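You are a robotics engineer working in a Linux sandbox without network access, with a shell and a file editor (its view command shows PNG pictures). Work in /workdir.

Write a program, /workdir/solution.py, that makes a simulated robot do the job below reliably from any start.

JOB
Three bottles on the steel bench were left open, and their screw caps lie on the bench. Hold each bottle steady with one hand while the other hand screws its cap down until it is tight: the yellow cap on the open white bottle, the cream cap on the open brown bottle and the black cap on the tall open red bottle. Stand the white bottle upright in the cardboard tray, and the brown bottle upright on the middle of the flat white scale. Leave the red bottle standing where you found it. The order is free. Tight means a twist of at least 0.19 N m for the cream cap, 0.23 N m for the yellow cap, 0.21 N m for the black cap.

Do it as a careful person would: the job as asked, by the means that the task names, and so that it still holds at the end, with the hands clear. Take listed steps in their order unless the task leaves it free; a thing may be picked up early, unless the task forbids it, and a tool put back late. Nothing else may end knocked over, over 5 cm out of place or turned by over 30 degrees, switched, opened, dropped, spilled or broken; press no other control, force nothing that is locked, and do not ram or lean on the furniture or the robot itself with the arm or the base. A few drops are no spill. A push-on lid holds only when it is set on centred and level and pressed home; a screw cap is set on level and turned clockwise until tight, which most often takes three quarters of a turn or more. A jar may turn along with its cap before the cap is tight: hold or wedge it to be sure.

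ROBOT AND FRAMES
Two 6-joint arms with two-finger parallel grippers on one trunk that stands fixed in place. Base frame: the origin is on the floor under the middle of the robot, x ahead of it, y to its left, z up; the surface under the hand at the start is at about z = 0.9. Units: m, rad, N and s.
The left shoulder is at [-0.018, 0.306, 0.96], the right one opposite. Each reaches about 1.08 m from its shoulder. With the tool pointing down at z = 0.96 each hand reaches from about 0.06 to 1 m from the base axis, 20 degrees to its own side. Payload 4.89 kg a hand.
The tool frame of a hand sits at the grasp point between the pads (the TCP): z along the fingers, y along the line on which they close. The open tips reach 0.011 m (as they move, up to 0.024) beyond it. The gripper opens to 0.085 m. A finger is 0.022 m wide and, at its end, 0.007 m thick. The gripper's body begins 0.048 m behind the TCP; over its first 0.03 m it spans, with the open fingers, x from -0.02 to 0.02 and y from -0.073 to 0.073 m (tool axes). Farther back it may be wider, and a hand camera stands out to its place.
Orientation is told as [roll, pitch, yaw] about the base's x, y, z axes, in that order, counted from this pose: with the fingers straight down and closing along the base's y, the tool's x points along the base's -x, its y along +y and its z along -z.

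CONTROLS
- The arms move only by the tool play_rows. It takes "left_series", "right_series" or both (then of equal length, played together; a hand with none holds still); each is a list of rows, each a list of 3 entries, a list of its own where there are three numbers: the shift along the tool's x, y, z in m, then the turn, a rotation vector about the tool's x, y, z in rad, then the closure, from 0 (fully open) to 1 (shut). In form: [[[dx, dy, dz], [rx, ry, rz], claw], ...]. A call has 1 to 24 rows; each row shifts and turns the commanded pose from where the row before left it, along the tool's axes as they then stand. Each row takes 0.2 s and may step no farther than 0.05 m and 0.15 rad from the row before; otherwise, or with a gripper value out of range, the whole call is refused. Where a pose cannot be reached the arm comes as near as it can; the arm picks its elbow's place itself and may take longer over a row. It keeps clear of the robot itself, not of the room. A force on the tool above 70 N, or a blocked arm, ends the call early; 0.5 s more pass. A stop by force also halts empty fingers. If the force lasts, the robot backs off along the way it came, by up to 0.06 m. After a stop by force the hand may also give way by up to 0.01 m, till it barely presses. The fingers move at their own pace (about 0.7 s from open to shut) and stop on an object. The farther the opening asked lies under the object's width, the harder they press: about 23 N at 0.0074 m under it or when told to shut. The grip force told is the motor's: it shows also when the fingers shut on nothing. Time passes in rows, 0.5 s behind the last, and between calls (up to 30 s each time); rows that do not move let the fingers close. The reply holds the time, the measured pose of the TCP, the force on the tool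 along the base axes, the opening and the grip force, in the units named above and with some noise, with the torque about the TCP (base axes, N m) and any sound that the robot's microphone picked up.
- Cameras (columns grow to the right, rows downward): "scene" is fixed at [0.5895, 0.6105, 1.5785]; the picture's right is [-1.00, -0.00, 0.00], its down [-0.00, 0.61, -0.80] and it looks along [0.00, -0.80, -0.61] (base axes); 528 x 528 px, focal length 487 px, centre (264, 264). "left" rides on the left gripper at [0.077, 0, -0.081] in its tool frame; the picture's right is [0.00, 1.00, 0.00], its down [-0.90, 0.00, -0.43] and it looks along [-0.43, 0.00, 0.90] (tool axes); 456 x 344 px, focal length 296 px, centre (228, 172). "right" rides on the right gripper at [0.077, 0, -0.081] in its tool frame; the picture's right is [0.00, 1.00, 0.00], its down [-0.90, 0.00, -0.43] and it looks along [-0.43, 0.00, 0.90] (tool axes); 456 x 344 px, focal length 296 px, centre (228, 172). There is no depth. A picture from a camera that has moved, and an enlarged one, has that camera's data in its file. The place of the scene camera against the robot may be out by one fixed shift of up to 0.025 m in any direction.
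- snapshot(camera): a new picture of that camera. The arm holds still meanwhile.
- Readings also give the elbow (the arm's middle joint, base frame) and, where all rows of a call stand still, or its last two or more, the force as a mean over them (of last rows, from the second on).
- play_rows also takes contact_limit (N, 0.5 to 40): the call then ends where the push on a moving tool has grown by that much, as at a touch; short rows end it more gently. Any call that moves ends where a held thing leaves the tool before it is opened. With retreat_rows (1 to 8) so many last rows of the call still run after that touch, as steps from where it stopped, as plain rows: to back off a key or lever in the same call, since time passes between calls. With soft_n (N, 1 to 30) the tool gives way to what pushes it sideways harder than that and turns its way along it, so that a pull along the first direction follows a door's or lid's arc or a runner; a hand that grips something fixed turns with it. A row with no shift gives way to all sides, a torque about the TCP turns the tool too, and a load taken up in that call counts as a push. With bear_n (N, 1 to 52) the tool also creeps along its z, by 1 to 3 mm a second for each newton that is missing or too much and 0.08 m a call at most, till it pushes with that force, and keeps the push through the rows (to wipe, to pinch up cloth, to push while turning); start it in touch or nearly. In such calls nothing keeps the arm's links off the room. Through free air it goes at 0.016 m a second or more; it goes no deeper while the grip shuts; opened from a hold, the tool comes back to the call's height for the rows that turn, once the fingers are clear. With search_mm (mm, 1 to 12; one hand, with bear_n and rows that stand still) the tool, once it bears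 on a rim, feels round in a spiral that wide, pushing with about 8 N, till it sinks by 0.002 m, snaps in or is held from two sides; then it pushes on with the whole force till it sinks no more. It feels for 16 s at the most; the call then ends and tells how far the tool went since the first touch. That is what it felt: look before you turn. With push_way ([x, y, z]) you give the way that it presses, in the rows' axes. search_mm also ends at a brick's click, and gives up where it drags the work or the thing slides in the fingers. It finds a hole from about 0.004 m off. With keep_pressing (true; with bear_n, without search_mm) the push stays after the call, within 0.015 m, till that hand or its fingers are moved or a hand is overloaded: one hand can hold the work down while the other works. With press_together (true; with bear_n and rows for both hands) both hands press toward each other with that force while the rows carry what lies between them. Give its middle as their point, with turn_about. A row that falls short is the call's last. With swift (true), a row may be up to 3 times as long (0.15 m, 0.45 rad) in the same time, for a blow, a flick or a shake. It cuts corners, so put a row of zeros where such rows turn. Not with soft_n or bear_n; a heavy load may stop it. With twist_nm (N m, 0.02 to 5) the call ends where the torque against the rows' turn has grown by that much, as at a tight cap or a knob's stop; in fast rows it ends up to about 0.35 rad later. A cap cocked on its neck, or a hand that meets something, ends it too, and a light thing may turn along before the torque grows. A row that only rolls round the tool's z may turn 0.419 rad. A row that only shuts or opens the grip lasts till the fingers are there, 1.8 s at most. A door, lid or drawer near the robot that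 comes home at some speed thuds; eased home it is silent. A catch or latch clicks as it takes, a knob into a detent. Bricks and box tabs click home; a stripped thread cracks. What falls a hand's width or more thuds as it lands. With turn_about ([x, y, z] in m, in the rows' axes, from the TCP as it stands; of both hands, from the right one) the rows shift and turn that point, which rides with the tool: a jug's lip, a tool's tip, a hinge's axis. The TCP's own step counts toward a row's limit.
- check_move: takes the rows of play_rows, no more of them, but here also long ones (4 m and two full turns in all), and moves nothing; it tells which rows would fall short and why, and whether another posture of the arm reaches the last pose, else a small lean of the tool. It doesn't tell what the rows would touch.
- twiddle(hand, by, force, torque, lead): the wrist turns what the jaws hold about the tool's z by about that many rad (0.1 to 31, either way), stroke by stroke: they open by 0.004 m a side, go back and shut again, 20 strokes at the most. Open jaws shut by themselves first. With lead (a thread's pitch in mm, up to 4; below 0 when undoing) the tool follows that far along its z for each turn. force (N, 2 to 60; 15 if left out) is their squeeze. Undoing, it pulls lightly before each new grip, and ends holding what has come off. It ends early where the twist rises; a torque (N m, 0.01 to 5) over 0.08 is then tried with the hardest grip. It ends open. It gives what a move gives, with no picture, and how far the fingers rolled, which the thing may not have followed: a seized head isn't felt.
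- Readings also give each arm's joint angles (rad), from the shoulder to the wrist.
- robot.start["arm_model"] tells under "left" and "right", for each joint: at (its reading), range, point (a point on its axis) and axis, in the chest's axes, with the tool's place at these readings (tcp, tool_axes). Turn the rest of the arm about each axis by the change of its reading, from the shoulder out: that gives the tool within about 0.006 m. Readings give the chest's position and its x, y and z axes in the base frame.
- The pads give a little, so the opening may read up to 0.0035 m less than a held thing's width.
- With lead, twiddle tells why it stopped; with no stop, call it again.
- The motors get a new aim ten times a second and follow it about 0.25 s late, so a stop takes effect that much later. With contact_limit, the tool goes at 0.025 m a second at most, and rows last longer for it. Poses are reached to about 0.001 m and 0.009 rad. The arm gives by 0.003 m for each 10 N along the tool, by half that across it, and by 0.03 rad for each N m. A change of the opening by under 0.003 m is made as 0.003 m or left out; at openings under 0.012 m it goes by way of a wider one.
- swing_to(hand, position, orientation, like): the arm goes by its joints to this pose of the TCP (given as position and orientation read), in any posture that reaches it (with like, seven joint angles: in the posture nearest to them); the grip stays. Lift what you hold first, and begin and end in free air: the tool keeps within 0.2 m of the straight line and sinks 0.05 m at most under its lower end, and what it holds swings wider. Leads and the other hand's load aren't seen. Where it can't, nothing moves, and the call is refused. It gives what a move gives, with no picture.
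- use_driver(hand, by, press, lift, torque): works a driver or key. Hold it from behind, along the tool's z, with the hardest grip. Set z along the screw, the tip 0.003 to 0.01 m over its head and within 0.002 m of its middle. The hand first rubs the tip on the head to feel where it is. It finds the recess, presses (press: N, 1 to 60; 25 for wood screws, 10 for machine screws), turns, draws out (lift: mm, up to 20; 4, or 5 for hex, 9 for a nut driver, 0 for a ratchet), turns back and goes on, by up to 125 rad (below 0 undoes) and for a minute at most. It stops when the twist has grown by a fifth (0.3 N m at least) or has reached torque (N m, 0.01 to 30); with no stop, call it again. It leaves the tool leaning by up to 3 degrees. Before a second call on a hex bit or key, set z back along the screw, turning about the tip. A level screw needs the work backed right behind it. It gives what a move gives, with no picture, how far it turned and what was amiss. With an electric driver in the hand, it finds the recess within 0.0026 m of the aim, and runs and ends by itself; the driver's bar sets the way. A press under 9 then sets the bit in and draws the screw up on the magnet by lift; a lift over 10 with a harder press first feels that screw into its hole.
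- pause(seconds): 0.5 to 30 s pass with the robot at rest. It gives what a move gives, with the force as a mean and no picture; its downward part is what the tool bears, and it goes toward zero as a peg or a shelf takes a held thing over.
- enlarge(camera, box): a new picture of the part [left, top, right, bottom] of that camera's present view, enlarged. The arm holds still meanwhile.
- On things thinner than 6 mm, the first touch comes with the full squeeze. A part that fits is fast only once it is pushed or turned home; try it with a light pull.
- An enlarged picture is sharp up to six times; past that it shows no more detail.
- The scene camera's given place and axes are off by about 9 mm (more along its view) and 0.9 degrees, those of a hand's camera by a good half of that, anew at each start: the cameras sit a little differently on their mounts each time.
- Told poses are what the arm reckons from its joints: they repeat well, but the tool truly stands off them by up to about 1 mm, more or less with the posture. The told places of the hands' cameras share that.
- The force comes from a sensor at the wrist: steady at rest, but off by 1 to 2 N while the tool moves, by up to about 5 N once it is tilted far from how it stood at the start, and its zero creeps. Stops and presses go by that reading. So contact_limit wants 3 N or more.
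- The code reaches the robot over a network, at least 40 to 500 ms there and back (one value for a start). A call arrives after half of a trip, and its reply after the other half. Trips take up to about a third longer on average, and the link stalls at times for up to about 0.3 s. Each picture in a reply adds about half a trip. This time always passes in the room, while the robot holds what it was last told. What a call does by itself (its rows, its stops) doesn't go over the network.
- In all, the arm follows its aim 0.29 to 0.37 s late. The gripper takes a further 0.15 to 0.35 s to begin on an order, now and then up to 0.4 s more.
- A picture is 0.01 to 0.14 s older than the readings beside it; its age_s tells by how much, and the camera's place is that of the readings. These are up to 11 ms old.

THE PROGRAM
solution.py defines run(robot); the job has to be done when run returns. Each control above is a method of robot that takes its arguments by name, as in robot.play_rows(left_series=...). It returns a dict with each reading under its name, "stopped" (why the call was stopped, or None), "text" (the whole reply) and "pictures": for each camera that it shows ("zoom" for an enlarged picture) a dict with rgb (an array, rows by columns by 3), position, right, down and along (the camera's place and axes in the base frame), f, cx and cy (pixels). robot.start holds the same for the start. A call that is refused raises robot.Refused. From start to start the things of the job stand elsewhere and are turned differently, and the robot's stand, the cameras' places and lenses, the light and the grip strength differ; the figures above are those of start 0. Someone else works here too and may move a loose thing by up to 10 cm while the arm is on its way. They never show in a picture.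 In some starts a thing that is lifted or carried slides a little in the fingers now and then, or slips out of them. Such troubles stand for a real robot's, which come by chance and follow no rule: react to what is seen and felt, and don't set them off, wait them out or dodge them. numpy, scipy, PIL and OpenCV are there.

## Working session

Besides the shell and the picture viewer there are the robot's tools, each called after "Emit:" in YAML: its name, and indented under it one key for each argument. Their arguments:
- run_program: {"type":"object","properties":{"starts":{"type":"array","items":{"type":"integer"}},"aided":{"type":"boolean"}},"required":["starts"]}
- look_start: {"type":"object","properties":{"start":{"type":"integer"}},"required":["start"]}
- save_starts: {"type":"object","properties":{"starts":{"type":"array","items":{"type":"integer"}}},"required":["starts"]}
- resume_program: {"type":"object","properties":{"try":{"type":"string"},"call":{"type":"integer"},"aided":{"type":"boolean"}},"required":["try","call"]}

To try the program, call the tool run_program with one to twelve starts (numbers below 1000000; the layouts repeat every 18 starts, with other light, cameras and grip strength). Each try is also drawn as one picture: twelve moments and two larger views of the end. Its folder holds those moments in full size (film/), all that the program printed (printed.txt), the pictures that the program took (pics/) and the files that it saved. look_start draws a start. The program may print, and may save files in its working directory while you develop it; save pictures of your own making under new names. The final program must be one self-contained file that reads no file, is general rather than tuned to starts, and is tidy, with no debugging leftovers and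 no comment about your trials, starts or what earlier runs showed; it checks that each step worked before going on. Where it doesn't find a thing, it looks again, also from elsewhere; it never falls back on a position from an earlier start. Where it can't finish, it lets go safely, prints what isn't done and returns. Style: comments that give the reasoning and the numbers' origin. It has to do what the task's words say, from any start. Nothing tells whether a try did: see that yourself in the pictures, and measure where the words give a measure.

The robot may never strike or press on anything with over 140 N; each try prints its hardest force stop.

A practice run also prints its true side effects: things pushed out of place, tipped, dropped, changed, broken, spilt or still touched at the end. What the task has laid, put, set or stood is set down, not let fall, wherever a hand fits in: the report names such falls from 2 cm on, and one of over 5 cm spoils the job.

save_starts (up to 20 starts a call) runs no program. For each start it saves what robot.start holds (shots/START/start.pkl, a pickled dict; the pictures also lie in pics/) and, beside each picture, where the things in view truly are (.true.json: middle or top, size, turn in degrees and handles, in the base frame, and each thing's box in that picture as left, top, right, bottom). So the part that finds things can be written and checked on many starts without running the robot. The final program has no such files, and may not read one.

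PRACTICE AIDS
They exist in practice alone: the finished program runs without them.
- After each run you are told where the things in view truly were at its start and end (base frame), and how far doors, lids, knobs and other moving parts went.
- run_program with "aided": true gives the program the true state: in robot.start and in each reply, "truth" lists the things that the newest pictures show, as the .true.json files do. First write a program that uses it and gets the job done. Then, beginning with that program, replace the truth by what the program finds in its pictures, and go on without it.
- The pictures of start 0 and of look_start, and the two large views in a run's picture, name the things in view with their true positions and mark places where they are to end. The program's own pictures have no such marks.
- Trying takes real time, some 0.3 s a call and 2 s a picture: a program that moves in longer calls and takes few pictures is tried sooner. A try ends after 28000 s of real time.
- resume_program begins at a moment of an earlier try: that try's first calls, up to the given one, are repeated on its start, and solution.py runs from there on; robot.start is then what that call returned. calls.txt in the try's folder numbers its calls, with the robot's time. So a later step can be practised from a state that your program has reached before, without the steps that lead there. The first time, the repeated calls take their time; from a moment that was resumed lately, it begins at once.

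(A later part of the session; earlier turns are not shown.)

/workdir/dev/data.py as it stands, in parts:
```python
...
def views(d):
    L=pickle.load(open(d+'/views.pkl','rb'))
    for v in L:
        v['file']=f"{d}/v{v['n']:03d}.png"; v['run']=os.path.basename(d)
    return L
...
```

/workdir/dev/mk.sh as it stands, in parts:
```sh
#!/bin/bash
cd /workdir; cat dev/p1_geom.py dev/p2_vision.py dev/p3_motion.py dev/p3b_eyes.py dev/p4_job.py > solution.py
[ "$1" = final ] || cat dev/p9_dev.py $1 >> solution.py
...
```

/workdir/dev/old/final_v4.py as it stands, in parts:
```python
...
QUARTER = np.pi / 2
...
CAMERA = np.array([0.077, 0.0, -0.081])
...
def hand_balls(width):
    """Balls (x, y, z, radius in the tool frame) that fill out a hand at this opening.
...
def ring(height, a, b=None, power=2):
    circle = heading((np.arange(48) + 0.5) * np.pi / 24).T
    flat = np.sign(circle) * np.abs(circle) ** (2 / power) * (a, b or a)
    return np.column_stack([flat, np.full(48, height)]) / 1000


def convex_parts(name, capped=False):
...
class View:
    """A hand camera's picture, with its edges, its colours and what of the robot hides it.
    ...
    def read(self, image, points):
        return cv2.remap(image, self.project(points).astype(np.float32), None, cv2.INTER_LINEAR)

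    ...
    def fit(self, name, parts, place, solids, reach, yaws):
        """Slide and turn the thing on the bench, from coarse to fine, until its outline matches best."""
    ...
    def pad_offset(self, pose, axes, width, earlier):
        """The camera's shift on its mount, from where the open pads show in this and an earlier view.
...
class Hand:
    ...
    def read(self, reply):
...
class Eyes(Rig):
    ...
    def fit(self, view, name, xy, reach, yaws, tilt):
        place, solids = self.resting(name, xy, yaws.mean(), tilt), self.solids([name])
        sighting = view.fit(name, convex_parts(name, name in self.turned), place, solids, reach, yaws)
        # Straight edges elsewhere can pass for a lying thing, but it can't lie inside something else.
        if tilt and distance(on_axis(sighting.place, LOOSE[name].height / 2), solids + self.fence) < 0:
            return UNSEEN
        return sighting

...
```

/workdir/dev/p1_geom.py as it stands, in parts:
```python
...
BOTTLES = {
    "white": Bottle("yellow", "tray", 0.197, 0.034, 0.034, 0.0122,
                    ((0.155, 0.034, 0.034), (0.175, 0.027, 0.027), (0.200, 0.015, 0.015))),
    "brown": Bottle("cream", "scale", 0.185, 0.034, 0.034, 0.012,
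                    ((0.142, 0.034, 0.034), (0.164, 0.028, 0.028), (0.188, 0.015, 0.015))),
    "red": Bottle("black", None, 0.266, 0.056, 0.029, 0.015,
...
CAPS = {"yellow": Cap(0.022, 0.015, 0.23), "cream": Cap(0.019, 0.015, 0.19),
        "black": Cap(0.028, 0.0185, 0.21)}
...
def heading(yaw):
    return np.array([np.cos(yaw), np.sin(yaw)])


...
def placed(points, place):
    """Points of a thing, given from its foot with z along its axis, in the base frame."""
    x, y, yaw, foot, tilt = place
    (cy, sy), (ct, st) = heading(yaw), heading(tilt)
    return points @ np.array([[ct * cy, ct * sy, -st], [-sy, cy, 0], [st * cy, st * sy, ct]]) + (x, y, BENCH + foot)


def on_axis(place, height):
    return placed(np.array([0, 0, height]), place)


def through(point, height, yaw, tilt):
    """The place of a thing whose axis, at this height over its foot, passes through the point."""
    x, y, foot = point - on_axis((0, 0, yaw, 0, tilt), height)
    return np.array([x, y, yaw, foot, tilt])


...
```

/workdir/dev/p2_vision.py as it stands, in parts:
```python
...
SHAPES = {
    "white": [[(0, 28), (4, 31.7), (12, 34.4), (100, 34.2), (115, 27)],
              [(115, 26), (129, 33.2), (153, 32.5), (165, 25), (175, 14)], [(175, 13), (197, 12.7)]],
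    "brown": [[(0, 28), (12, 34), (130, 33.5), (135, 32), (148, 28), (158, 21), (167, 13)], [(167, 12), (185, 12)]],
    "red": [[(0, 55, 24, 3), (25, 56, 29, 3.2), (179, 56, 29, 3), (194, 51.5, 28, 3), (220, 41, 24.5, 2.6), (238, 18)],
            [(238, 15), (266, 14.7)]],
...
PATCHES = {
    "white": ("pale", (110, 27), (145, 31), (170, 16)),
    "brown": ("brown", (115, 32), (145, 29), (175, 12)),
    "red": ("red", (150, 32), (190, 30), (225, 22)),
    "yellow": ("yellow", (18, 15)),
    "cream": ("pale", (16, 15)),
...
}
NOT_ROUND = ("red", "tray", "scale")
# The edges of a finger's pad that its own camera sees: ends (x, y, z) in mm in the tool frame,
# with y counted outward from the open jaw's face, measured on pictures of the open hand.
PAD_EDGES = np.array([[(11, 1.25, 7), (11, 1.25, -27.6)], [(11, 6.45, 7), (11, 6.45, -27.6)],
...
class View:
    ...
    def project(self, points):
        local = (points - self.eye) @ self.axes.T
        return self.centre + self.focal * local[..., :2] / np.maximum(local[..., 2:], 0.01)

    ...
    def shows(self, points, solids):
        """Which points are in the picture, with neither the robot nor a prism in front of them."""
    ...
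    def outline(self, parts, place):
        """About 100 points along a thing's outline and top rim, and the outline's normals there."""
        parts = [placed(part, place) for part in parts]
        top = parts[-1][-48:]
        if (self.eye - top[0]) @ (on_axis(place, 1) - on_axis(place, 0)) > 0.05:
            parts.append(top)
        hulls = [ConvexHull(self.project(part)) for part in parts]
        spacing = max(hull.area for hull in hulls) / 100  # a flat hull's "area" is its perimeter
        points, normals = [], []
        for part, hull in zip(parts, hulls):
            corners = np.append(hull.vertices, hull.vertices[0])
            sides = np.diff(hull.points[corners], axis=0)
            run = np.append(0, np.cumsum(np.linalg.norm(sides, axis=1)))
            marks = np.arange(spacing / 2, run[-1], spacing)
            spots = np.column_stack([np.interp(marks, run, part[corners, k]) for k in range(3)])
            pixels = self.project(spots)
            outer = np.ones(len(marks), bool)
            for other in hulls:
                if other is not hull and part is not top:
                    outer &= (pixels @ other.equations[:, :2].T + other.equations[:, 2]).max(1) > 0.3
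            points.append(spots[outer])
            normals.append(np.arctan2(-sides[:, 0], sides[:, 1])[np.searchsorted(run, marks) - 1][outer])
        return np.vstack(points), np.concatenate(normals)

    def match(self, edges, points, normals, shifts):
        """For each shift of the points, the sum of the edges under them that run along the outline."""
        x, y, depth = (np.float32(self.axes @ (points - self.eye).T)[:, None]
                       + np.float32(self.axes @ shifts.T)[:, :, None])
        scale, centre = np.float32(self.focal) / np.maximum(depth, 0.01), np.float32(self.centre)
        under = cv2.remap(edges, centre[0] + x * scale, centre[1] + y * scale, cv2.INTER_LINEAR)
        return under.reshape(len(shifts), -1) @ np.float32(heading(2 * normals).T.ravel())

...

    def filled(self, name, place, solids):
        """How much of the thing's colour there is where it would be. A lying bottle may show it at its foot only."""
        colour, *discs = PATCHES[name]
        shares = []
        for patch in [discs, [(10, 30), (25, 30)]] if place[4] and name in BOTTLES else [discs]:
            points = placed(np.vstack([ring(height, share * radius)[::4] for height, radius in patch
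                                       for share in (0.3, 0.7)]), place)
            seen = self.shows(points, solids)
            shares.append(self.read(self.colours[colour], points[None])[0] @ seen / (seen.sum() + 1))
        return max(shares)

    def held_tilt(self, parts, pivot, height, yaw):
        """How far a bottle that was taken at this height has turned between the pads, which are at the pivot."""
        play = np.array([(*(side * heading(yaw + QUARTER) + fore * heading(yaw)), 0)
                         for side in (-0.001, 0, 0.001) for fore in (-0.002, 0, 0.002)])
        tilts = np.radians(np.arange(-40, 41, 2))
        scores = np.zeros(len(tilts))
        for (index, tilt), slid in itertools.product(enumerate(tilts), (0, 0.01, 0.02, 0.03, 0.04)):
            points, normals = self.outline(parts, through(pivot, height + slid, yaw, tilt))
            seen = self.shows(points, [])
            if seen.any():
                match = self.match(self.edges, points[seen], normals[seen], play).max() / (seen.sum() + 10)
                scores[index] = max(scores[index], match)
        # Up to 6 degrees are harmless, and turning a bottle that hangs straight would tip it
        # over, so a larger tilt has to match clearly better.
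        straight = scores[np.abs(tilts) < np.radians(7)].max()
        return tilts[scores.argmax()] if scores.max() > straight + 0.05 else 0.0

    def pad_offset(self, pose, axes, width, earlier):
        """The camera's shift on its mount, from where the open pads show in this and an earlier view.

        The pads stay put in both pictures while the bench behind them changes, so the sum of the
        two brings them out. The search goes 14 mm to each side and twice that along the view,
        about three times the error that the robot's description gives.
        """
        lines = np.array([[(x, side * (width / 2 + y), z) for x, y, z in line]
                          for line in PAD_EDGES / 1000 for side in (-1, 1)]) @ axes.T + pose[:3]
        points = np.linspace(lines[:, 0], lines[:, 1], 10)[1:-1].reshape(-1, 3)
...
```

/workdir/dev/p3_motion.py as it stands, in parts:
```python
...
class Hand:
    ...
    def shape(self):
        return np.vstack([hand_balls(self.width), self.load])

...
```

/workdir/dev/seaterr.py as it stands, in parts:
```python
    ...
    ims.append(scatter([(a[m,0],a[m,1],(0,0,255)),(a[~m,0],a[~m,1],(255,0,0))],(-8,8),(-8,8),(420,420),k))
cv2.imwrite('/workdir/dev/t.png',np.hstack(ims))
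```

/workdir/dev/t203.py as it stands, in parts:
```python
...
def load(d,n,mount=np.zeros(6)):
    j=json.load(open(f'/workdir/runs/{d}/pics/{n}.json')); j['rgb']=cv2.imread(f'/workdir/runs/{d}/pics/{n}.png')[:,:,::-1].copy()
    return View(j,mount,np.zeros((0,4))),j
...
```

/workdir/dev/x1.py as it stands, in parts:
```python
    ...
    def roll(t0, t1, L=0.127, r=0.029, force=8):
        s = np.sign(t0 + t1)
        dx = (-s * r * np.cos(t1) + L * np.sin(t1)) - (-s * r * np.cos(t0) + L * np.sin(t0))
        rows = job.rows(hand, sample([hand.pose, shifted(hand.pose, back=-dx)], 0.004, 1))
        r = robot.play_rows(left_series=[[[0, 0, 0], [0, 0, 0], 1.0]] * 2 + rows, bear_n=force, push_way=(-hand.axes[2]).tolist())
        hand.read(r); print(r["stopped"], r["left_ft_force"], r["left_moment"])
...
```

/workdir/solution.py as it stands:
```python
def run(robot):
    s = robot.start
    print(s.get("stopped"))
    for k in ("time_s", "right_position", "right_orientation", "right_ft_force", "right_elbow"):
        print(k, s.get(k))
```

```bash
cd /workdir && cp dev/old/final_v4.py solution.py && cat dev/off.py && cat > dev/bore.py <<'E'
import sys,json,glob,cv2,numpy as np
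sys.path.insert(0,'/workdir/dev')
exec(open('/workdir/dev/off.py').read())
def pic(d,n):
    j=json.load(open(f'/workdir/runs/{d}/pics/{n}.json')); j['rgb']=cv2.imread(f'/workdir/runs/{d}/pics/{n}.png')[:,:,::-1].copy(); return j
C=np.array([[0,1,0],[-0.9039,0,-0.4277],[-0.4277,0,0.9039]])
def tool(j):
    A=np.array([j['right'],j['down'],j['along']]).T@C
    return np.array(j['position'])-A@CAMERA,A
def balls(j,width):
    p,A=tool(j); b=hand_balls(width); return np.column_stack([b[:,:3]@A.T+p,b[:,3]])
def mount_of(d,side):
    fs=sorted(glob.glob(f'/workdir/runs/{d}/pics/*_{side}.png'))[:2]
    a,b=[pic(d,f.split('/')[-1][:-4]) for f in fs]
    va,vb=[View(x,np.zeros(6),np.zeros((0,4))) for x in (a,b)]
    p,A=tool(b); return np.append(vb.pad_offset(p,A,0.0853,va),np.zeros(3))
if __name__=='__main__':
    d='035_start236'; m={s:mount_of(d,s) for s in ('left','right')}; print(m)
    for n in '119_right 152_right 157_right 161_right 224_right 309_right 313_right 331_right 342_right 367_right 371_right 387_right 391_right 405_right 411_left 429_right 497_right 511_right 525_right 531_left 549_right 607_right 641_right 664_right 680_right 694_right 707_right 721_right'.split():
        j=pic(d,n); v=View(j,m[n[4:]],balls(j,0.05))
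        k=int(n[:3]); c=np.array((0.5,-0.13) if k<130 or k>380 else (0.435,-0.14) if k<200 else (0.402,-0.398))
        def f(parts,tilt):
            pl=np.array([*c,0,0.015 if tilt else 0,tilt]); return v.fit('cream',parts,pl,[],0.02,np.radians(np.arange(-86.25,270,7.5)) if tilt else np.zeros(1))
        cl=convex_parts('cream'); out=[f(cl,0).match]
        for r in (12,12.5,13): out.append(f([np.vstack([cl[0],ring(19,r)])],0).match)
        s=f(cl,QUARTER); s2=f([np.vstack([cl[0],ring(19,12.5)])],QUARTER)
        print(n,'standing closed/open12/12.5/13',np.round(out,2),'lying',round(float(s.match),2),round(np.degrees(s.place[2])),'lying open',round(float(s2.match),2),round(np.degrees(s2.place[2])),flush=True)
E
time python3 dev/bore.py
```

```text
"""offline stand-in for Eyes on the views that a try saved"""
import sys; sys.path.insert(0,'/workdir/dev')
from data import *
exec(''.join(open(f'/workdir/dev/{f}.py').read() for f in('p1_geom','p2_vision','p3_motion','p3b_eyes','p4_job')))
class R:
    class Refused(Exception): pass
    start=pickle.load(open('/workdir/shots/0/start.pkl','rb'))
def job_at(v):
    J=Job(R); J.places={k:np.append(p,0)[:5] for k,p in v['places'].items()}; J.upset=set(v.get('upset',())); J.turned=dict(v['turned'])
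    for h in J.hands:
        s=v['hands'][h.name]; h.pose,h.axes,h.width,h.holds,h.load=s['pose'],s['axes'],s['width'],s['holds'],s['load']
        if h.name==v['cam']: h.mount=v['mount'].copy(); hand=h
    return J,hand,J.view(hand,pic(v))
def looks(d):
    """(view record, target, place found, match) for each look in a try's log"""
    L=views(d)
    for line in open(d+'/log.txt'):
        w=line.split()
        if len(w)>3 and w[1]=='look':
            yield L[int(w[2][1:])-1],w[3],np.array(eval(line[line.index('['):line.index(']')+1])),float(w[w.index('match')+1])
def draw(im,V,points,col):
    for u in V.project(points): cv2.circle(im,tuple(np.round(u).astype(int)),0,col,-1)
{'left': array([0.00555, 0.00285, 0.0063 , 0.     , 0.     , 0.     ]), 'right': array([ 0.0081, -0.0018,  0.    ,  0.    ,  0.    ,  0.    ])}
119_right standing closed/open12/12.5/13 [0.72 0.47 0.46 0.46] lying 0.42 0 lying open 0.42 0
152_right standing closed/open12/12.5/13 [0. 0. 0. 0.] lying 0.0 0 lying open 0.4 23
157_right standing closed/open12/12.5/13 [0.52 0.48 0.48 0.5 ] lying 0.49 23 lying open 0.49 23
161_right standing closed/open12/12.5/13 [0. 0. 0. 0.] lying 0.0 0 lying open 0.0 0
224_right standing closed/open12/12.5/13 [0.46 0.46 0.43 0.44] lying 0.48 -82 lying open 0.48 -80
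309_right standing closed/open12/12.5/13 [0. 0. 0. 0.] lying 0.4 -64 lying open 0.4 -63
313_right standing closed/open12/12.5/13 [0. 0. 0. 0.] lying 0.0 0 lying open 0.0 0
331_right standing closed/open12/12.5/13 [0. 0. 0. 0.] lying 0.0 0 lying open 0.0 0
342_right standing closed/open12/12.5/13 [0. 0. 0. 0.] lying 0.41 -25 lying open 0.41 -25
367_right standing closed/open12/12.5/13 [0.73 0.66 0.75 0.61] lying 0.0 0 lying open 0.0 0
371_right standing closed/open12/12.5/13 [0.74 0.66 0.77 0.64] lying 0.39 -77 lying open 0.39 -77
387_right standing closed/open12/12.5/13 [0.31 0.31 0.27 0.27] lying 0.71 18 lying open 0.71 18
391_right standing closed/open12/12.5/13 [0.26 0.28 0.27 0.25] lying 0.73 20 lying open 0.73 20
405_right standing closed/open12/12.5/13 [0. 0. 0. 0.] lying 0.0 0 lying open 0.0 0
411_left standing closed/open12/12.5/13 [0. 0. 0. 0.] lying 0.0 0 lying open 0.0 0
429_right standing closed/open12/12.5/13 [0. 0. 0. 0.] lying 0.0 0 lying open 0.0 0
497_right standing closed/open12/12.5/13 [0.74 0.65 0.76 0.62] lying 0.4 31 lying open 0.4 31
511_right standing closed/open12/12.5/13 [0.24 0.28 0.26 0.26] lying 0.71 19 lying open 0.71 19
525_right standing closed/open12/12.5/13 [0.35 0.24 0.26 0.26] lying 0.0 0 lying open 0.0 0
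531_left standing closed/open12/12.5/13 [0.   0.18 0.14 0.13] lying 0.0 0 lying open 0.0 0
549_right standing closed/open12/12.5/13 [0. 0. 0. 0.] lying 0.0 0 lying open 0.0 0
607_right standing closed/open12/12.5/13 [0. 0. 0. 0.] lying 0.4 39 lying open 0.4 40
641_right standing closed/open12/12.5/13 [0. 0. 0. 0.] lying 0.0 0 lying open 0.0 0
664_right standing closed/open12/12.5/13 [0.74 0.66 0.78 0.63] lying 0.38 40 lying open 0.38 40
680_right standing closed/open12/12.5/13 [0.24 0.27 0.26 0.25] lying 0.7 18 lying open 0.7 18
694_right standing closed/open12/12.5/13 [0. 0. 0. 0.] lying 0.0 0 lying open 0.0 0
707_right standing closed/open12/12.5/13 [0. 0. 0. 0.] lying 0.0 0 lying open 0.0 0
721_right standing closed/open12/12.5/13 [0.73 0.49 0.48 0.47] lying 0.42 1 lying open 0.41 0
real	1m6.571s
user	0m58.727s
sys	0m5.607s
```

```bash
cd /workdir && grep -l "plan_turn" runs/*/log.txt 2>/dev/null | while read f; do echo $f $(grep -c "^ *[0-9.]* plan_turn" $f) $(grep "^ *[0-9.]* plan_turn" $f | awk '{print $4}' | sort -u); done; echo; grep -l "cap" runs/0[23]*/printed.txt | while read f; do echo $f $(grep -h "cap" $f | sed 's/Looking again, since the//' | tr '\n' '|' | cut -c1-200); done; ls runs/034_start217/pics | grep png | tr '\n' ' '
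```

```text
runs/018_start107/log.txt 4 brown
runs/019_start107/log.txt 6 black brown
runs/020_start107/log.txt 3 black
runs/022_start125/log.txt 1 black
runs/022_start127/log.txt 7 white
runs/026_start168/log.txt 3 yellow
runs/033_start193/log.txt 2 brown

runs/020_start107/printed.txt setback the black cap did not go over the neck {'centre': [0.654, -0.172, 1.18], 'yaw': 111.0, 'tilt': 180, 'foot_top_z': [1.166, 1.194]}|
runs/022_start124/printed.txt black cap has left the fingers.|
runs/022_start126/printed.txt black cap cannot be made out.| black cap cannot be made out.| black cap cannot be made out.| black cap cannot be made out.| black cap cannot be made out.| black cap cannot be made out.| black cap can
runs/022_start128/printed.txt cream cap has left the fingers.|
runs/023_start140/printed.txt cream cap has left the fingers.|
runs/024_start144/printed.txt black cap has left the fingers.|
runs/025_start155/printed.txt yellow cap has left the fingers.|
runs/026_start168/printed.txt yellow cap has left the fingers.| yellow cap did not go over the neck.|
runs/027_start2705/printed.txt cream cap did not go over the neck.|
runs/028_start187/printed.txt cream cap has left the fingers.| cream cap cannot be made out.| cream cap cannot be made out.| cream cap cannot be made out.| cream cap cannot be made out.| cream cap cannot be made out.|Not done: th
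runs/031_start198/printed.txt cream cap did not go over the neck.|
runs/031_start203/printed.txt cream cap is not where it was.| cream cap is not where it was.| cream cap is not where it was.| cream cap is not where it was.| cream cap is not where it was.| cream cap is not where it was.|Not done
runs/032_start209/printed.txt cream cap did not go over the neck.|
runs/034_start217/printed.txt yellow cap has left the fingers.| yellow cap did not go over the neck.|
runs/034_start222/printed.txt cream cap has left the fingers.|
runs/034_start223/printed.txt yellow cap has left the fingers.|
runs/035_start236/printed.txt cream cap has left the fingers.| cream cap did not go over the neck.| cream cap did not go over the neck.| cream cap did not go over the neck.|
000_left.png 000_right.png 000_scene.png 003_left.png 007_right.png 014_left.png 018_left.png 023_left.png 039_left.png 043_right.png 051_left.png 069_left.png 079_left.png 082_left.png 087_left.png 106_left.png 110_right.png 124_right.png 128_right.png 132_right.png 143_right.png 147_right.png 151_right.png 177_right.png 183_right.png 189_right.png 195_right.png 199_right.png 208_right.png 211_right.png 215_right.png 243_right.png 249_left.png 265_left.png 279_left.png 288_left.png 291_left.png 295_left.png 319_left.png 326_right.png 331_right.png 337_left.png 340_right.png 343_right.png 347_right.png 350_left.png 353_right.png 356_right.png 
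```

```bash
cd /workdir && nproc && cat > dev/bore2.py <<'E'
import os; os.environ['OMP_NUM_THREADS']=os.environ['OPENBLAS_NUM_THREADS']='1'
exec(open('/workdir/dev/bore.py').read().split("if __name__")[0])
cv2.setNumThreads(1)
from multiprocessing import Pool
d='035_start236'; m={'left': np.array([0.00555, 0.00285, 0.0063,0,0,0]), 'right': np.array([ 0.0081, -0.0018,0,0,0,0])}
def one(n):
    j=pic(d,n); v=View(j,m[n[4:]],balls(j,0.05)); fl=v.filled; v.filled=lambda *a:1
    k=int(n[:3]); c=np.array((0.5,-0.13) if k<130 or k>380 else (0.435,-0.14) if k<200 else (0.402,-0.398))
    cl=convex_parts('cream'); out=[]
    for tilt in (0,QUARTER):
        s=v.fit('cream',cl,np.array([*c,0,0.015 if tilt else 0,tilt]),[],0.02,np.radians(np.arange(-86.25,270,15)) if tilt else np.zeros(1))
        ax=on_axis(s.place,1)-on_axis(s.place,0); face=(v.eye-on_axis(s.place,0.0095))@ax
        pts=placed(ring(19 if face>0 else 0,12.5),s.place); px=v.project(pts); r=np.roll(px,1,0)-np.roll(px,-1,0)
        t=np.arange(-2,3)*0.0004; sh=np.stack(np.meshgrid(t,t,[0.]),-1).reshape(-1,3)
        b=v.match(v.edges,pts,np.arctan2(-r[:,0],r[:,1]),sh).max()/48
        out.append(f"match {s.match:.2f} fill {fl('cream',s.place,[]):.2f} face {face:+.2f} bore {b:.2f}")
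    return n,out
with Pool(4) as P:
  for n,o in P.imap(one,'119_right 152_right 157_right 161_right 224_right 309_right 313_right 331_right 342_right 367_right 387_right 405_right 411_left 429_right 497_right 511_right 525_right 531_left 549_right 607_right 641_right 680_right 694_right 707_right 721_right'.split()): print(n,'| standing',o[0],'| lying',o[1],flush=True)
E
time python3 dev/bore2.py
```

```text
2
119_right | standing match 0.72 fill 0.96 face +0.16 bore 0.03 | lying match 0.41 fill 0.96 face -0.08 bore 0.24
152_right | standing match 0.65 fill 0.00 face +0.16 bore 0.72 | lying match 0.41 fill 0.00 face -0.07 bore 0.16
157_right | standing match 0.52 fill 0.70 face +0.50 bore 0.32 | lying match 0.49 fill 0.68 face -0.23 bore 0.14
161_right | standing match 0.66 fill 0.00 face +0.16 bore 0.74 | lying match 0.44 fill 0.00 face -0.07 bore 0.16
224_right | standing match 0.46 fill 0.53 face +0.51 bore 0.28 | lying match 0.49 fill 0.28 face -0.21 bore 0.17
309_right | standing match 0.76 fill 0.14 face +0.17 bore 0.79 | lying match 0.39 fill 0.33 face +0.06 bore 0.13
313_right | standing match 0.76 fill 0.00 face +0.17 bore 0.82 | lying match 0.26 fill 0.09 face +0.07 bore 0.13
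331_right | standing match 0.77 fill 0.00 face +0.17 bore 0.82 | lying match 0.40 fill 0.20 face +0.05 bore 0.12
342_right | standing match 0.74 fill 0.15 face +0.17 bore 0.79 | lying match 0.41 fill 0.59 face +0.05 bore 0.15
367_right | standing match 0.73 fill 0.46 face +0.17 bore 0.78 | lying match 0.40 fill 0.17 face -0.06 bore 0.14
387_right | standing match 0.31 fill 0.94 face +0.16 bore 0.21 | lying match 0.71 fill 0.96 face -0.07 bore 0.42
405_right | standing match 0.15 fill 0.00 face +0.17 bore 0.09 | lying match 0.22 fill 0.00 face +0.06 bore 0.14
411_left | standing match 0.11 fill 0.00 face +0.17 bore 0.07 | lying match 0.09 fill 0.00 face -0.07 bore 0.01
429_right | standing match 0.61 fill 0.01 face +0.16 bore 0.75 | lying match 0.41 fill 0.00 face -0.08 bore 0.20
497_right | standing match 0.74 fill 0.25 face +0.17 bore 0.82 | lying match 0.40 fill 0.75 face +0.05 bore 0.10
511_right | standing match 0.24 fill 0.93 face +0.16 bore 0.25 | lying match 0.71 fill 0.96 face -0.07 bore 0.46
525_right | standing match 0.35 fill 0.77 face +0.17 bore 0.18 | lying match 0.17 fill 0.00 face +0.06 bore 0.01
531_left | standing match 0.11 fill 0.00 face +0.17 bore 0.06 | lying match 0.15 fill 0.00 face -0.07 bore 0.04
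549_right | standing match 0.64 fill 0.00 face +0.16 bore 0.73 | lying match 0.43 fill 0.00 face -0.08 bore 0.17
607_right | standing match 0.75 fill 0.19 face +0.17 bore 0.82 | lying match 0.40 fill 0.67 face +0.05 bore 0.16
641_right | standing match 0.75 fill 0.15 face +0.17 bore 0.79 | lying match 0.40 fill 0.03 face -0.06 bore 0.22
680_right | standing match 0.24 fill 0.88 face +0.16 bore 0.15 | lying match 0.70 fill 0.96 face -0.07 bore 0.50
694_right | standing match 0.11 fill 0.00 face +0.17 bore 0.11 | lying match 0.27 fill 0.00 face -0.04 bore 0.19
707_right | standing match 0.09 fill 0.00 face +0.17 bore 0.06 | lying match 0.17 fill 0.00 face -0.05 bore 0.05
721_right | standing match 0.73 fill 0.96 face +0.16 bore 0.04 | lying match 0.42 fill 0.96 face -0.08 bore 0.25
real	0m10.230s
user	0m14.242s
sys	0m1.086s
```

```bash
cd /workdir && python3 - <<'E'
import sys; sys.path.insert(0,'dev')
from data import *
ims=[]
for r,cap in (('019_start107','black'),('020_start107','black'),('022_start125','black'),('026_start168','yellow')):
    for v in views('/workdir/runs/'+r):
        p=v['pic']
        if p['position'][2]<1.12 and cap in v['places'] and np.linalg.norm(np.array(p['position'][:2])-v['places'][cap][:2])<0.12:
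            im=cv2.imread(v['file']); u=project(p,[*v['places'][cap][:2],0.912]).astype(int)
            im=cv2.copyMakeBorder(im,200,200,200,200,0)[u[1]+200-60:u[1]+260,u[0]+140:u[0]+260]
            if im.shape[:2]!=(120,120): continue
            im=cv2.resize((255*(im/255)**0.7).astype(np.uint8),(200,200)); cv2.putText(im,f"{r[:3]} v{v['n']} {v.get('raw',{}).get(cap,{}).get('tilt')}",(2,12),0,0.45,(0,255,255)); ims.append(im)
for n in '023_left 051_left 069_left 249_left 265_left 279_left'.split():
    im=cv2.resize(cv2.imread(f'runs/034_start217/pics/{n}.png')[100:240,158:298],(200,200)); cv2.putText(im,n,(2,12),0,0.45,(0,255,255)); ims.append(im)
while len(ims)%8: ims.append(ims[0]*0)
cv2.imwrite('dev/t.png',np.vstack([np.hstack(ims[i:i+8]) for i in range(0,len(ims),8)]))
E
```

```text
(no output)
```

View /workdir/dev/t.png

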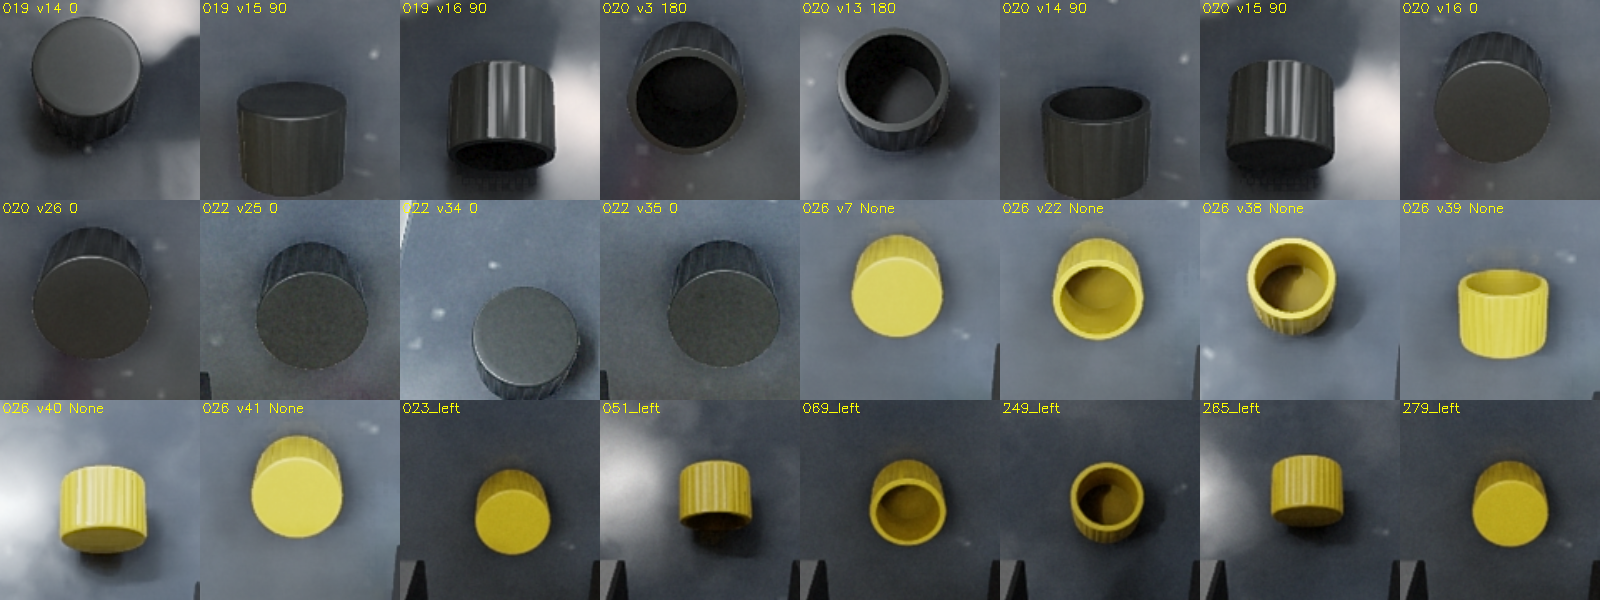

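```bash
cd /workdir && python3 - <<'E'
import re
def sub(f,a,b):
    s=open(f).read(); assert s.count(a)==1,(f,a,s.count(a)); open(f,'w').write(s.replace(a,b))
sub('dev/p1_geom.py','''def through(point, height, yaw, tilt):''','''def axis_of(place):
    return on_axis(place, 1) - on_axis(place, 0)


def through(point, height, yaw, tilt):''')
sub('dev/p2_vision.py','''(self.eye - top[0]) @ (on_axis(place, 1) - on_axis(place, 0)) > 0.05''','''(self.eye - top[0]) @ axis_of(place) > 0.05''')
sub('dev/p2_vision.py','''NOT_ROUND = ("red", "tray", "scale")
''','''NOT_ROUND = ("red", "tray", "scale")
CAP_WALL = 2.5  # mm, measured on pictures of the caps' open ends
''')
sub('dev/p2_vision.py','''        """How much of the thing's colour there is where it would be. A lying bottle may show it at its foot only."""
        colour, *discs = PATCHES[name]
        shares = []
        for patch in [discs, [(10, 30), (25, 30)]] if place[4] and name in BOTTLES else [discs]:
            points = placed(np.vstack([ring(height, share * radius)[::4] for height, radius in patch
                                       for share in (0.3, 0.7)]), place)
            seen = self.shows(points, solids)
            shares.append(self.read(self.colours[colour], points[None])[0] @ seen / (seen.sum() + 1))
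        return max(shares)
''','''        """How much of the thing's colour there is where it would be.

        A lying bottle may show it at its foot only, and a cap on its head only on its rim, as its
        inside is in shade.
        """
        colour, *discs = PATCHES[name]
        patches = [[(height, share * radius) for height, radius in patch for share in (0.3, 0.7)]
                   for patch in ([discs, [(10, 30), (25, 30)]] if place[4] and name in BOTTLES else [discs])]
        if name in CAPS:
            height, radius = SHAPES[name][0][-1]
            patches.append([(height, radius - CAP_WALL / 2)])
        shares = []
        for patch in patches:
            points = placed(np.vstack([ring(*sizes)[::4] for sizes in patch]), place)
            seen = self.shows(points, solids)
            shares.append(self.read(self.colours[colour], points[None])[0] @ seen / (seen.sum() + 1))
        return max(shares)

    def bore(self, cap, place):
        """How well the inner edge of a rim shows on the end of a cap that is taken for its top."""
        height, radius = SHAPES[cap][0][-1]
        points = placed(ring(height, radius - CAP_WALL), place)
        sight = self.eye - points.mean(0)
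        if sight @ axis_of(place) < 0.03 or np.linalg.norm(sight) > 0.25:  # from farther the wall is under 3 pixels
            return 0.0
        pixels = self.project(points)
        runs = np.roll(pixels, 1, 0) - np.roll(pixels, -1, 0)
        play = np.array(list(itertools.product((-0.0004, 0, 0.0004), repeat=2)))
        return self.match(self.edges, points, np.arctan2(-runs[:, 0], runs[:, 1]), np.pad(play, ((0, 0), (0, 1)))).max() / 48
''')
E
cat > dev/bore3.py <<'E'
import os; os.environ['OMP_NUM_THREADS']=os.environ['OPENBLAS_NUM_THREADS']='1'
exec(open('/workdir/dev/bore.py').read().split("if __name__")[0])
cv2.setNumThreads(1)
from multiprocessing import Pool
M={'035_start236':{'left': np.array([0.00555, 0.00285, 0.0063,0,0,0]), 'right': np.array([ 0.0081, -0.0018,0,0,0,0])},'034_start217':{'left':mount_of('034_start217','left')}}
def one(a):
    d,n,cap,truth=a
    if isinstance(n,int):
        r=views('/workdir/runs/'+d)[n-1]; j=dict(r['pic'],rgb=np.ascontiguousarray(cv2.imread(r['file'])[:,:,::-1])); mt=r['mount']
    else: j=pic(d,n); mt=M[d][n[4:]]
    v=View(j,mt,balls(j,0.05)); fl=v.filled; v.filled=lambda *a:1
    p,A=tool(j); c=(p+A[:,2]*(0.912-p[2])/A[2,2])[:2]
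    tilt=QUARTER if truth.startswith('lying') else 0
    way=np.arctan2(*(v.eye[:2]-c)[::-1])
    s=v.fit(cap,convex_parts(cap),np.array([*(c-0.01*heading(way)*(tilt>0)),way,CAPS[cap].radius if tilt else 0,tilt]),[],0.02,way+np.radians(np.arange(-45,46,7.5)))
    return f"{d} {n} {cap} {truth}: match {s.match:.2f} fill {fl(cap,s.place,[]):.2f} bore {v.bore(cap,s.place):.2f}"
T=[('035_start236',n,'cream',t) for t,ns in (('up','119_right 721_right'),('head','152_right 161_right 309_right 313_right 331_right 342_right 429_right 549_right 607_right 641_right'),('lying open','387_right 511_right 680_right 411_left 531_left'),('lying closed','405_right 525_right 694_right 707_right')) for n in ns.split()]
T+=[('034_start217',n+'_left','yellow',t) for n,t in (('023','up'),('279','up'),('069','head'),('249','head'),('051','lying open'),('265','lying closed'))]
T+=[('026_start168',n,'yellow',t) for n,t in ((7,'up'),(41,'up'),(22,'head'),(38,'head'),(39,'lying open'),(40,'lying closed'))]
T+=[('019_start107',n,'black',t) for n,t in ((14,'up'),(15,'lying closed'),(16,'lying open'))]+[('020_start107',n,'black',t) for n,t in ((3,'head'),(13,'head'),(14,'lying open'),(15,'lying closed'),(16,'up'))]+[('022_start125',n,'black','up') for n in (25,34,35)]
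with Pool(2) as P:
  for o in P.imap(one,T): print(o,flush=True)
E
time python3 dev/bore3.py
```

```text
035_start236 119_right cream up: match 0.72 fill 0.96 bore 0.02
035_start236 721_right cream up: match 0.73 fill 0.96 bore 0.04
035_start236 152_right cream head: match 0.65 fill 0.92 bore 0.74
035_start236 161_right cream head: match 0.66 fill 0.92 bore 0.75
035_start236 309_right cream head: match 0.76 fill 0.92 bore 0.80
035_start236 313_right cream head: match 0.76 fill 0.92 bore 0.82
035_start236 331_right cream head: match 0.77 fill 0.92 bore 0.82
035_start236 342_right cream head: match 0.74 fill 0.92 bore 0.79
035_start236 429_right cream head: match 0.61 fill 0.92 bore 0.74
035_start236 549_right cream head: match 0.64 fill 0.92 bore 0.73
035_start236 607_right cream head: match 0.76 fill 0.92 bore 0.81
035_start236 641_right cream head: match 0.76 fill 0.92 bore 0.80
035_start236 387_right cream lying open: match 0.63 fill 0.67 bore 0.41
035_start236 511_right cream lying open: match 0.60 fill 0.70 bore 0.47
035_start236 680_right cream lying open: match 0.61 fill 0.67 bore 0.51
035_start236 411_left cream lying open: match 0.61 fill 0.65 bore 0.35
035_start236 531_left cream lying open: match 0.62 fill 0.76 bore 0.34
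035_start236 405_right cream lying closed: match 0.71 fill 0.18 bore 0.25
035_start236 525_right cream lying closed: match 0.72 fill 0.19 bore 0.25
035_start236 694_right cream lying closed: match 0.68 fill 0.18 bore 0.27
035_start236 707_right cream lying closed: match 0.70 fill 0.21 bore 0.25
034_start217 023_left yellow up: match 0.76 fill 0.96 bore 0.16
034_start217 279_left yellow up: match 0.76 fill 0.96 bore 0.15
034_start217 069_left yellow head: match 0.68 fill 0.94 bore 0.63
034_start217 249_left yellow head: match 0.68 fill 0.92 bore 0.71
034_start217 051_left yellow lying open: match 0.67 fill 0.59 bore 0.48
034_start217 265_left yellow lying closed: match 0.75 fill 0.96 bore 0.37
026_start168 7 yellow up: match 0.78 fill 0.96 bore 0.17
026_start168 41 yellow up: match 0.77 fill 0.96 bore 0.15
026_start168 22 yellow head: match 0.72 fill 0.93 bore 0.62
026_start168 38 yellow head: match 0.73 fill 0.92 bore 0.75
026_start168 39 yellow lying open: match 0.69 fill 0.96 bore 0.62
026_start168 40 yellow lying closed: match 0.79 fill 0.96 bore 0.35
019_start107 14 black up: match 0.45 fill 0.61 bore 0.28
019_start107 15 black lying closed: match 0.64 fill 0.93 bore 0.30
019_start107 16 black lying open: match 0.55 fill 0.92 bore 0.38
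020_start107 3 black head: match 0.51 fill 0.96 bore 0.81
020_start107 13 black head: match 0.54 fill 0.96 bore 0.77
020_start107 14 black lying open: match 0.59 fill 0.96 bore 0.60
020_start107 15 black lying closed: match 0.49 fill 0.92 bore 0.12
020_start107 16 black up: match 0.61 fill 0.96 bore 0.04
022_start125 25 black up: match 0.54 fill 0.96 bore 0.02
022_start125 34 black up: match 0.51 fill 0.96 bore 0.10
022_start125 35 black up: match 0.55 fill 0.96 bore 0.02
real	0m9.952s
user	0m11.590s
sys	0m0.753s
```

```bash
cd /workdir && python3 - <<'E'
s=open('dev/p2_vision.py').read()
a=s.index('    def filled(self'); b=s.index('    def held_tilt(self')
s=s[:a]+'''    def filled(self, name, place, solids):
        """How much of the thing's colour there is where it would be.

        A lying thing may show it only toward its foot, and a cap on its head only on its rim, as
        its inside is in shade.
        """
        colour, *discs = PATCHES[name]
        patches = [discs, [(10, 30), (25, 30)] if name in BOTTLES else [(7, 15)]] if place[4] else [discs]
        patches = [[(height, share * radius) for height, radius in patch for share in (0.3, 0.7)] for patch in patches]
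        if self.hollow(name, place):
            height, radius = SHAPES[name][0][-1]
            patches.append([(height, radius - CAP_WALL / 2)])
        shares = []
        for patch in patches:
            points = placed(np.vstack([ring(*sizes)[::4] for sizes in patch]), place)
            seen = self.shows(points, solids)
            shares.append(self.read(self.colours[colour], points[None])[0] @ seen / (seen.sum() + 1))
        return max(shares)

    def hollow(self, name, place):
        return name in CAPS and self.bore(name, place) > 0.45

    def bore(self, name, place, gap=2.5):
        """Is this a cap whose open end shows where its top should be? The rim's inner edge tells."""
        if (self.eye - on_axis(place, CAPS[name].height)) @ axis_of(place) < 0.03:
            return 0.0
        height, radius = SHAPES[name][0][-1]
        inner, outer = (placed(ring(height, size), place) for size in (radius - CAP_WALL, radius))
        pixels = self.project(inner)
        runs = np.roll(pixels, 1, 0) - np.roll(pixels, -1, 0)
        normals = np.arctan2(-runs[:, 0], runs[:, 1])
        # Where the two edges are under 2.5 pixels apart, the outer one would pass for the inner.
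        clear = np.abs(((self.project(outer) - pixels) * heading(normals).T).sum(1)) > gap
        play = np.array([(x, y, 0) for x in (-0.0004, 0, 0.0004) for y in (-0.0004, 0, 0.0004)])
        return clear.sum() > 10 and self.match(self.edges, inner[clear], normals[clear], play).max() / clear.sum()

'''+s[b:]
open('dev/p2_vision.py','w').write(s)
s=open('dev/bore3.py').read().replace("bore {v.bore(cap,s.place):.2f}","bore {[round(float(v.bore(cap,s.place,g)),2) for g in (0,2,2.5,3,3.5)]}")
open('dev/bore3.py','w').write(s)
E
time python3 dev/bore3.py | sort -k4,5 -s
```

```text
035_start236 152_right cream head: match 0.65 fill 0.92 bore [0.74, 0.74, 0.74, 0.74, 0.74]
035_start236 161_right cream head: match 0.66 fill 0.92 bore [0.75, 0.75, 0.75, 0.75, 0.75]
035_start236 309_right cream head: match 0.76 fill 0.92 bore [0.8, 0.8, 0.8, 0.8, 0.8]
035_start236 313_right cream head: match 0.76 fill 0.92 bore [0.82, 0.82, 0.82, 0.82, 0.82]
035_start236 331_right cream head: match 0.77 fill 0.92 bore [0.82, 0.82, 0.82, 0.82, 0.82]
035_start236 342_right cream head: match 0.74 fill 0.92 bore [0.79, 0.79, 0.79, 0.79, 0.79]
035_start236 429_right cream head: match 0.61 fill 0.92 bore [0.74, 0.74, 0.74, 0.74, 0.74]
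035_start236 549_right cream head: match 0.64 fill 0.92 bore [0.73, 0.73, 0.73, 0.73, 0.73]
035_start236 607_right cream head: match 0.76 fill 0.92 bore [0.81, 0.81, 0.81, 0.81, 0.81]
035_start236 641_right cream head: match 0.76 fill 0.92 bore [0.8, 0.8, 0.8, 0.8, 0.8]
034_start217 069_left yellow head: match 0.68 fill 0.94 bore [0.63, 0.63, 0.63, 0.63, 0.63]
034_start217 249_left yellow head: match 0.68 fill 0.92 bore [0.71, 0.71, 0.71, 0.71, 0.71]
026_start168 22 yellow head: match 0.72 fill 0.93 bore [0.62, 0.62, 0.62, 0.62, 0.62]
026_start168 38 yellow head: match 0.73 fill 0.92 bore [0.75, 0.75, 0.75, 0.75, 0.75]
020_start107 3 black head: match 0.51 fill 0.96 bore [0.81, 0.81, 0.81, 0.81, 0.81]
020_start107 13 black head: match 0.54 fill 0.96 bore [0.77, 0.77, 0.77, 0.77, 0.77]
035_start236 405_right cream lying closed: match 0.71 fill 0.96 bore [0.25, 0.1, 0.07, 0.0, 0.0]
035_start236 525_right cream lying closed: match 0.72 fill 0.96 bore [0.25, 0.11, 0.06, 0.0, 0.0]
035_start236 694_right cream lying closed: match 0.68 fill 0.95 bore [0.27, 0.11, 0.07, 0.0, 0.0]
035_start236 707_right cream lying closed: match 0.70 fill 0.96 bore [0.25, 0.09, 0.06, 0.0, 0.0]
034_start217 265_left yellow lying closed: match 0.75 fill 0.96 bore [0.37, 0.2, 0.11, 0.0, 0.0]
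026_start168 40 yellow lying closed: match 0.79 fill 0.96 bore [0.35, 0.19, 0.14, 0.08, 0.0]
019_start107 15 black lying closed: match 0.64 fill 0.96 bore [0.3, 0.12, 0.06, 0.02, 0.0]
020_start107 15 black lying closed: match 0.49 fill 0.63 bore [0.12, 0.06, 0.03, 0.0, 0.0]
035_start236 387_right cream lying open: match 0.63 fill 0.96 bore [0.41, 0.44, 0.39, 0.39, 0.0]
035_start236 511_right cream lying open: match 0.60 fill 0.96 bore [0.47, 0.53, 0.51, 0.51, 0.0]
035_start236 680_right cream lying open: match 0.61 fill 0.96 bore [0.51, 0.53, 0.51, 0.56, 0.0]
035_start236 411_left cream lying open: match 0.61 fill 0.96 bore [0.35, 0.35, 0.3, 0.26, 0.0]
035_start236 531_left cream lying open: match 0.62 fill 0.96 bore [0.34, 0.35, 0.32, 0.26, 0.0]
034_start217 051_left yellow lying open: match 0.67 fill 0.96 bore [0.48, 0.32, 0.23, 0.0, 0.0]
026_start168 39 yellow lying open: match 0.69 fill 0.96 bore [0.62, 0.55, 0.49, 0.44, 0.0]
019_start107 16 black lying open: match 0.55 fill 0.92 bore [0.38, 0.45, 0.46, 0.0, 0.0]
020_start107 14 black lying open: match 0.59 fill 0.96 bore [0.6, 0.65, 0.66, 0.68, 0.0]
035_start236 119_right cream up: match 0.72 fill 0.96 bore [0.02, 0.02, 0.02, 0.02, 0.02]
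035_start236 721_right cream up: match 0.73 fill 0.96 bore [0.04, 0.04, 0.04, 0.04, 0.04]
034_start217 023_left yellow up: match 0.76 fill 0.96 bore [0.16, 0.16, 0.16, 0.16, 0.16]
034_start217 279_left yellow up: match 0.76 fill 0.96 bore [0.15, 0.15, 0.15, 0.15, 0.15]
026_start168 7 yellow up: match 0.78 fill 0.96 bore [0.17, 0.17, 0.17, 0.17, 0.17]
026_start168 41 yellow up: match 0.77 fill 0.96 bore [0.15, 0.15, 0.15, 0.15, 0.15]
019_start107 14 black up: match 0.45 fill 0.61 bore [0.28, 0.28, 0.28, 0.28, 0.28]
020_start107 16 black up: match 0.61 fill 0.96 bore [0.04, 0.04, 0.04, 0.04, 0.04]
022_start125 25 black up: match 0.54 fill 0.96 bore [0.02, 0.02, 0.02, 0.02, 0.02]
022_start125 34 black up: match 0.51 fill 0.96 bore [0.1, 0.1, 0.1, 0.1, 0.1]
022_start125 35 black up: match 0.55 fill 0.96 bore [0.02, 0.02, 0.02, 0.02, 0.02]
real	0m8.457s
user	0m11.825s
sys	0m1.034s
```

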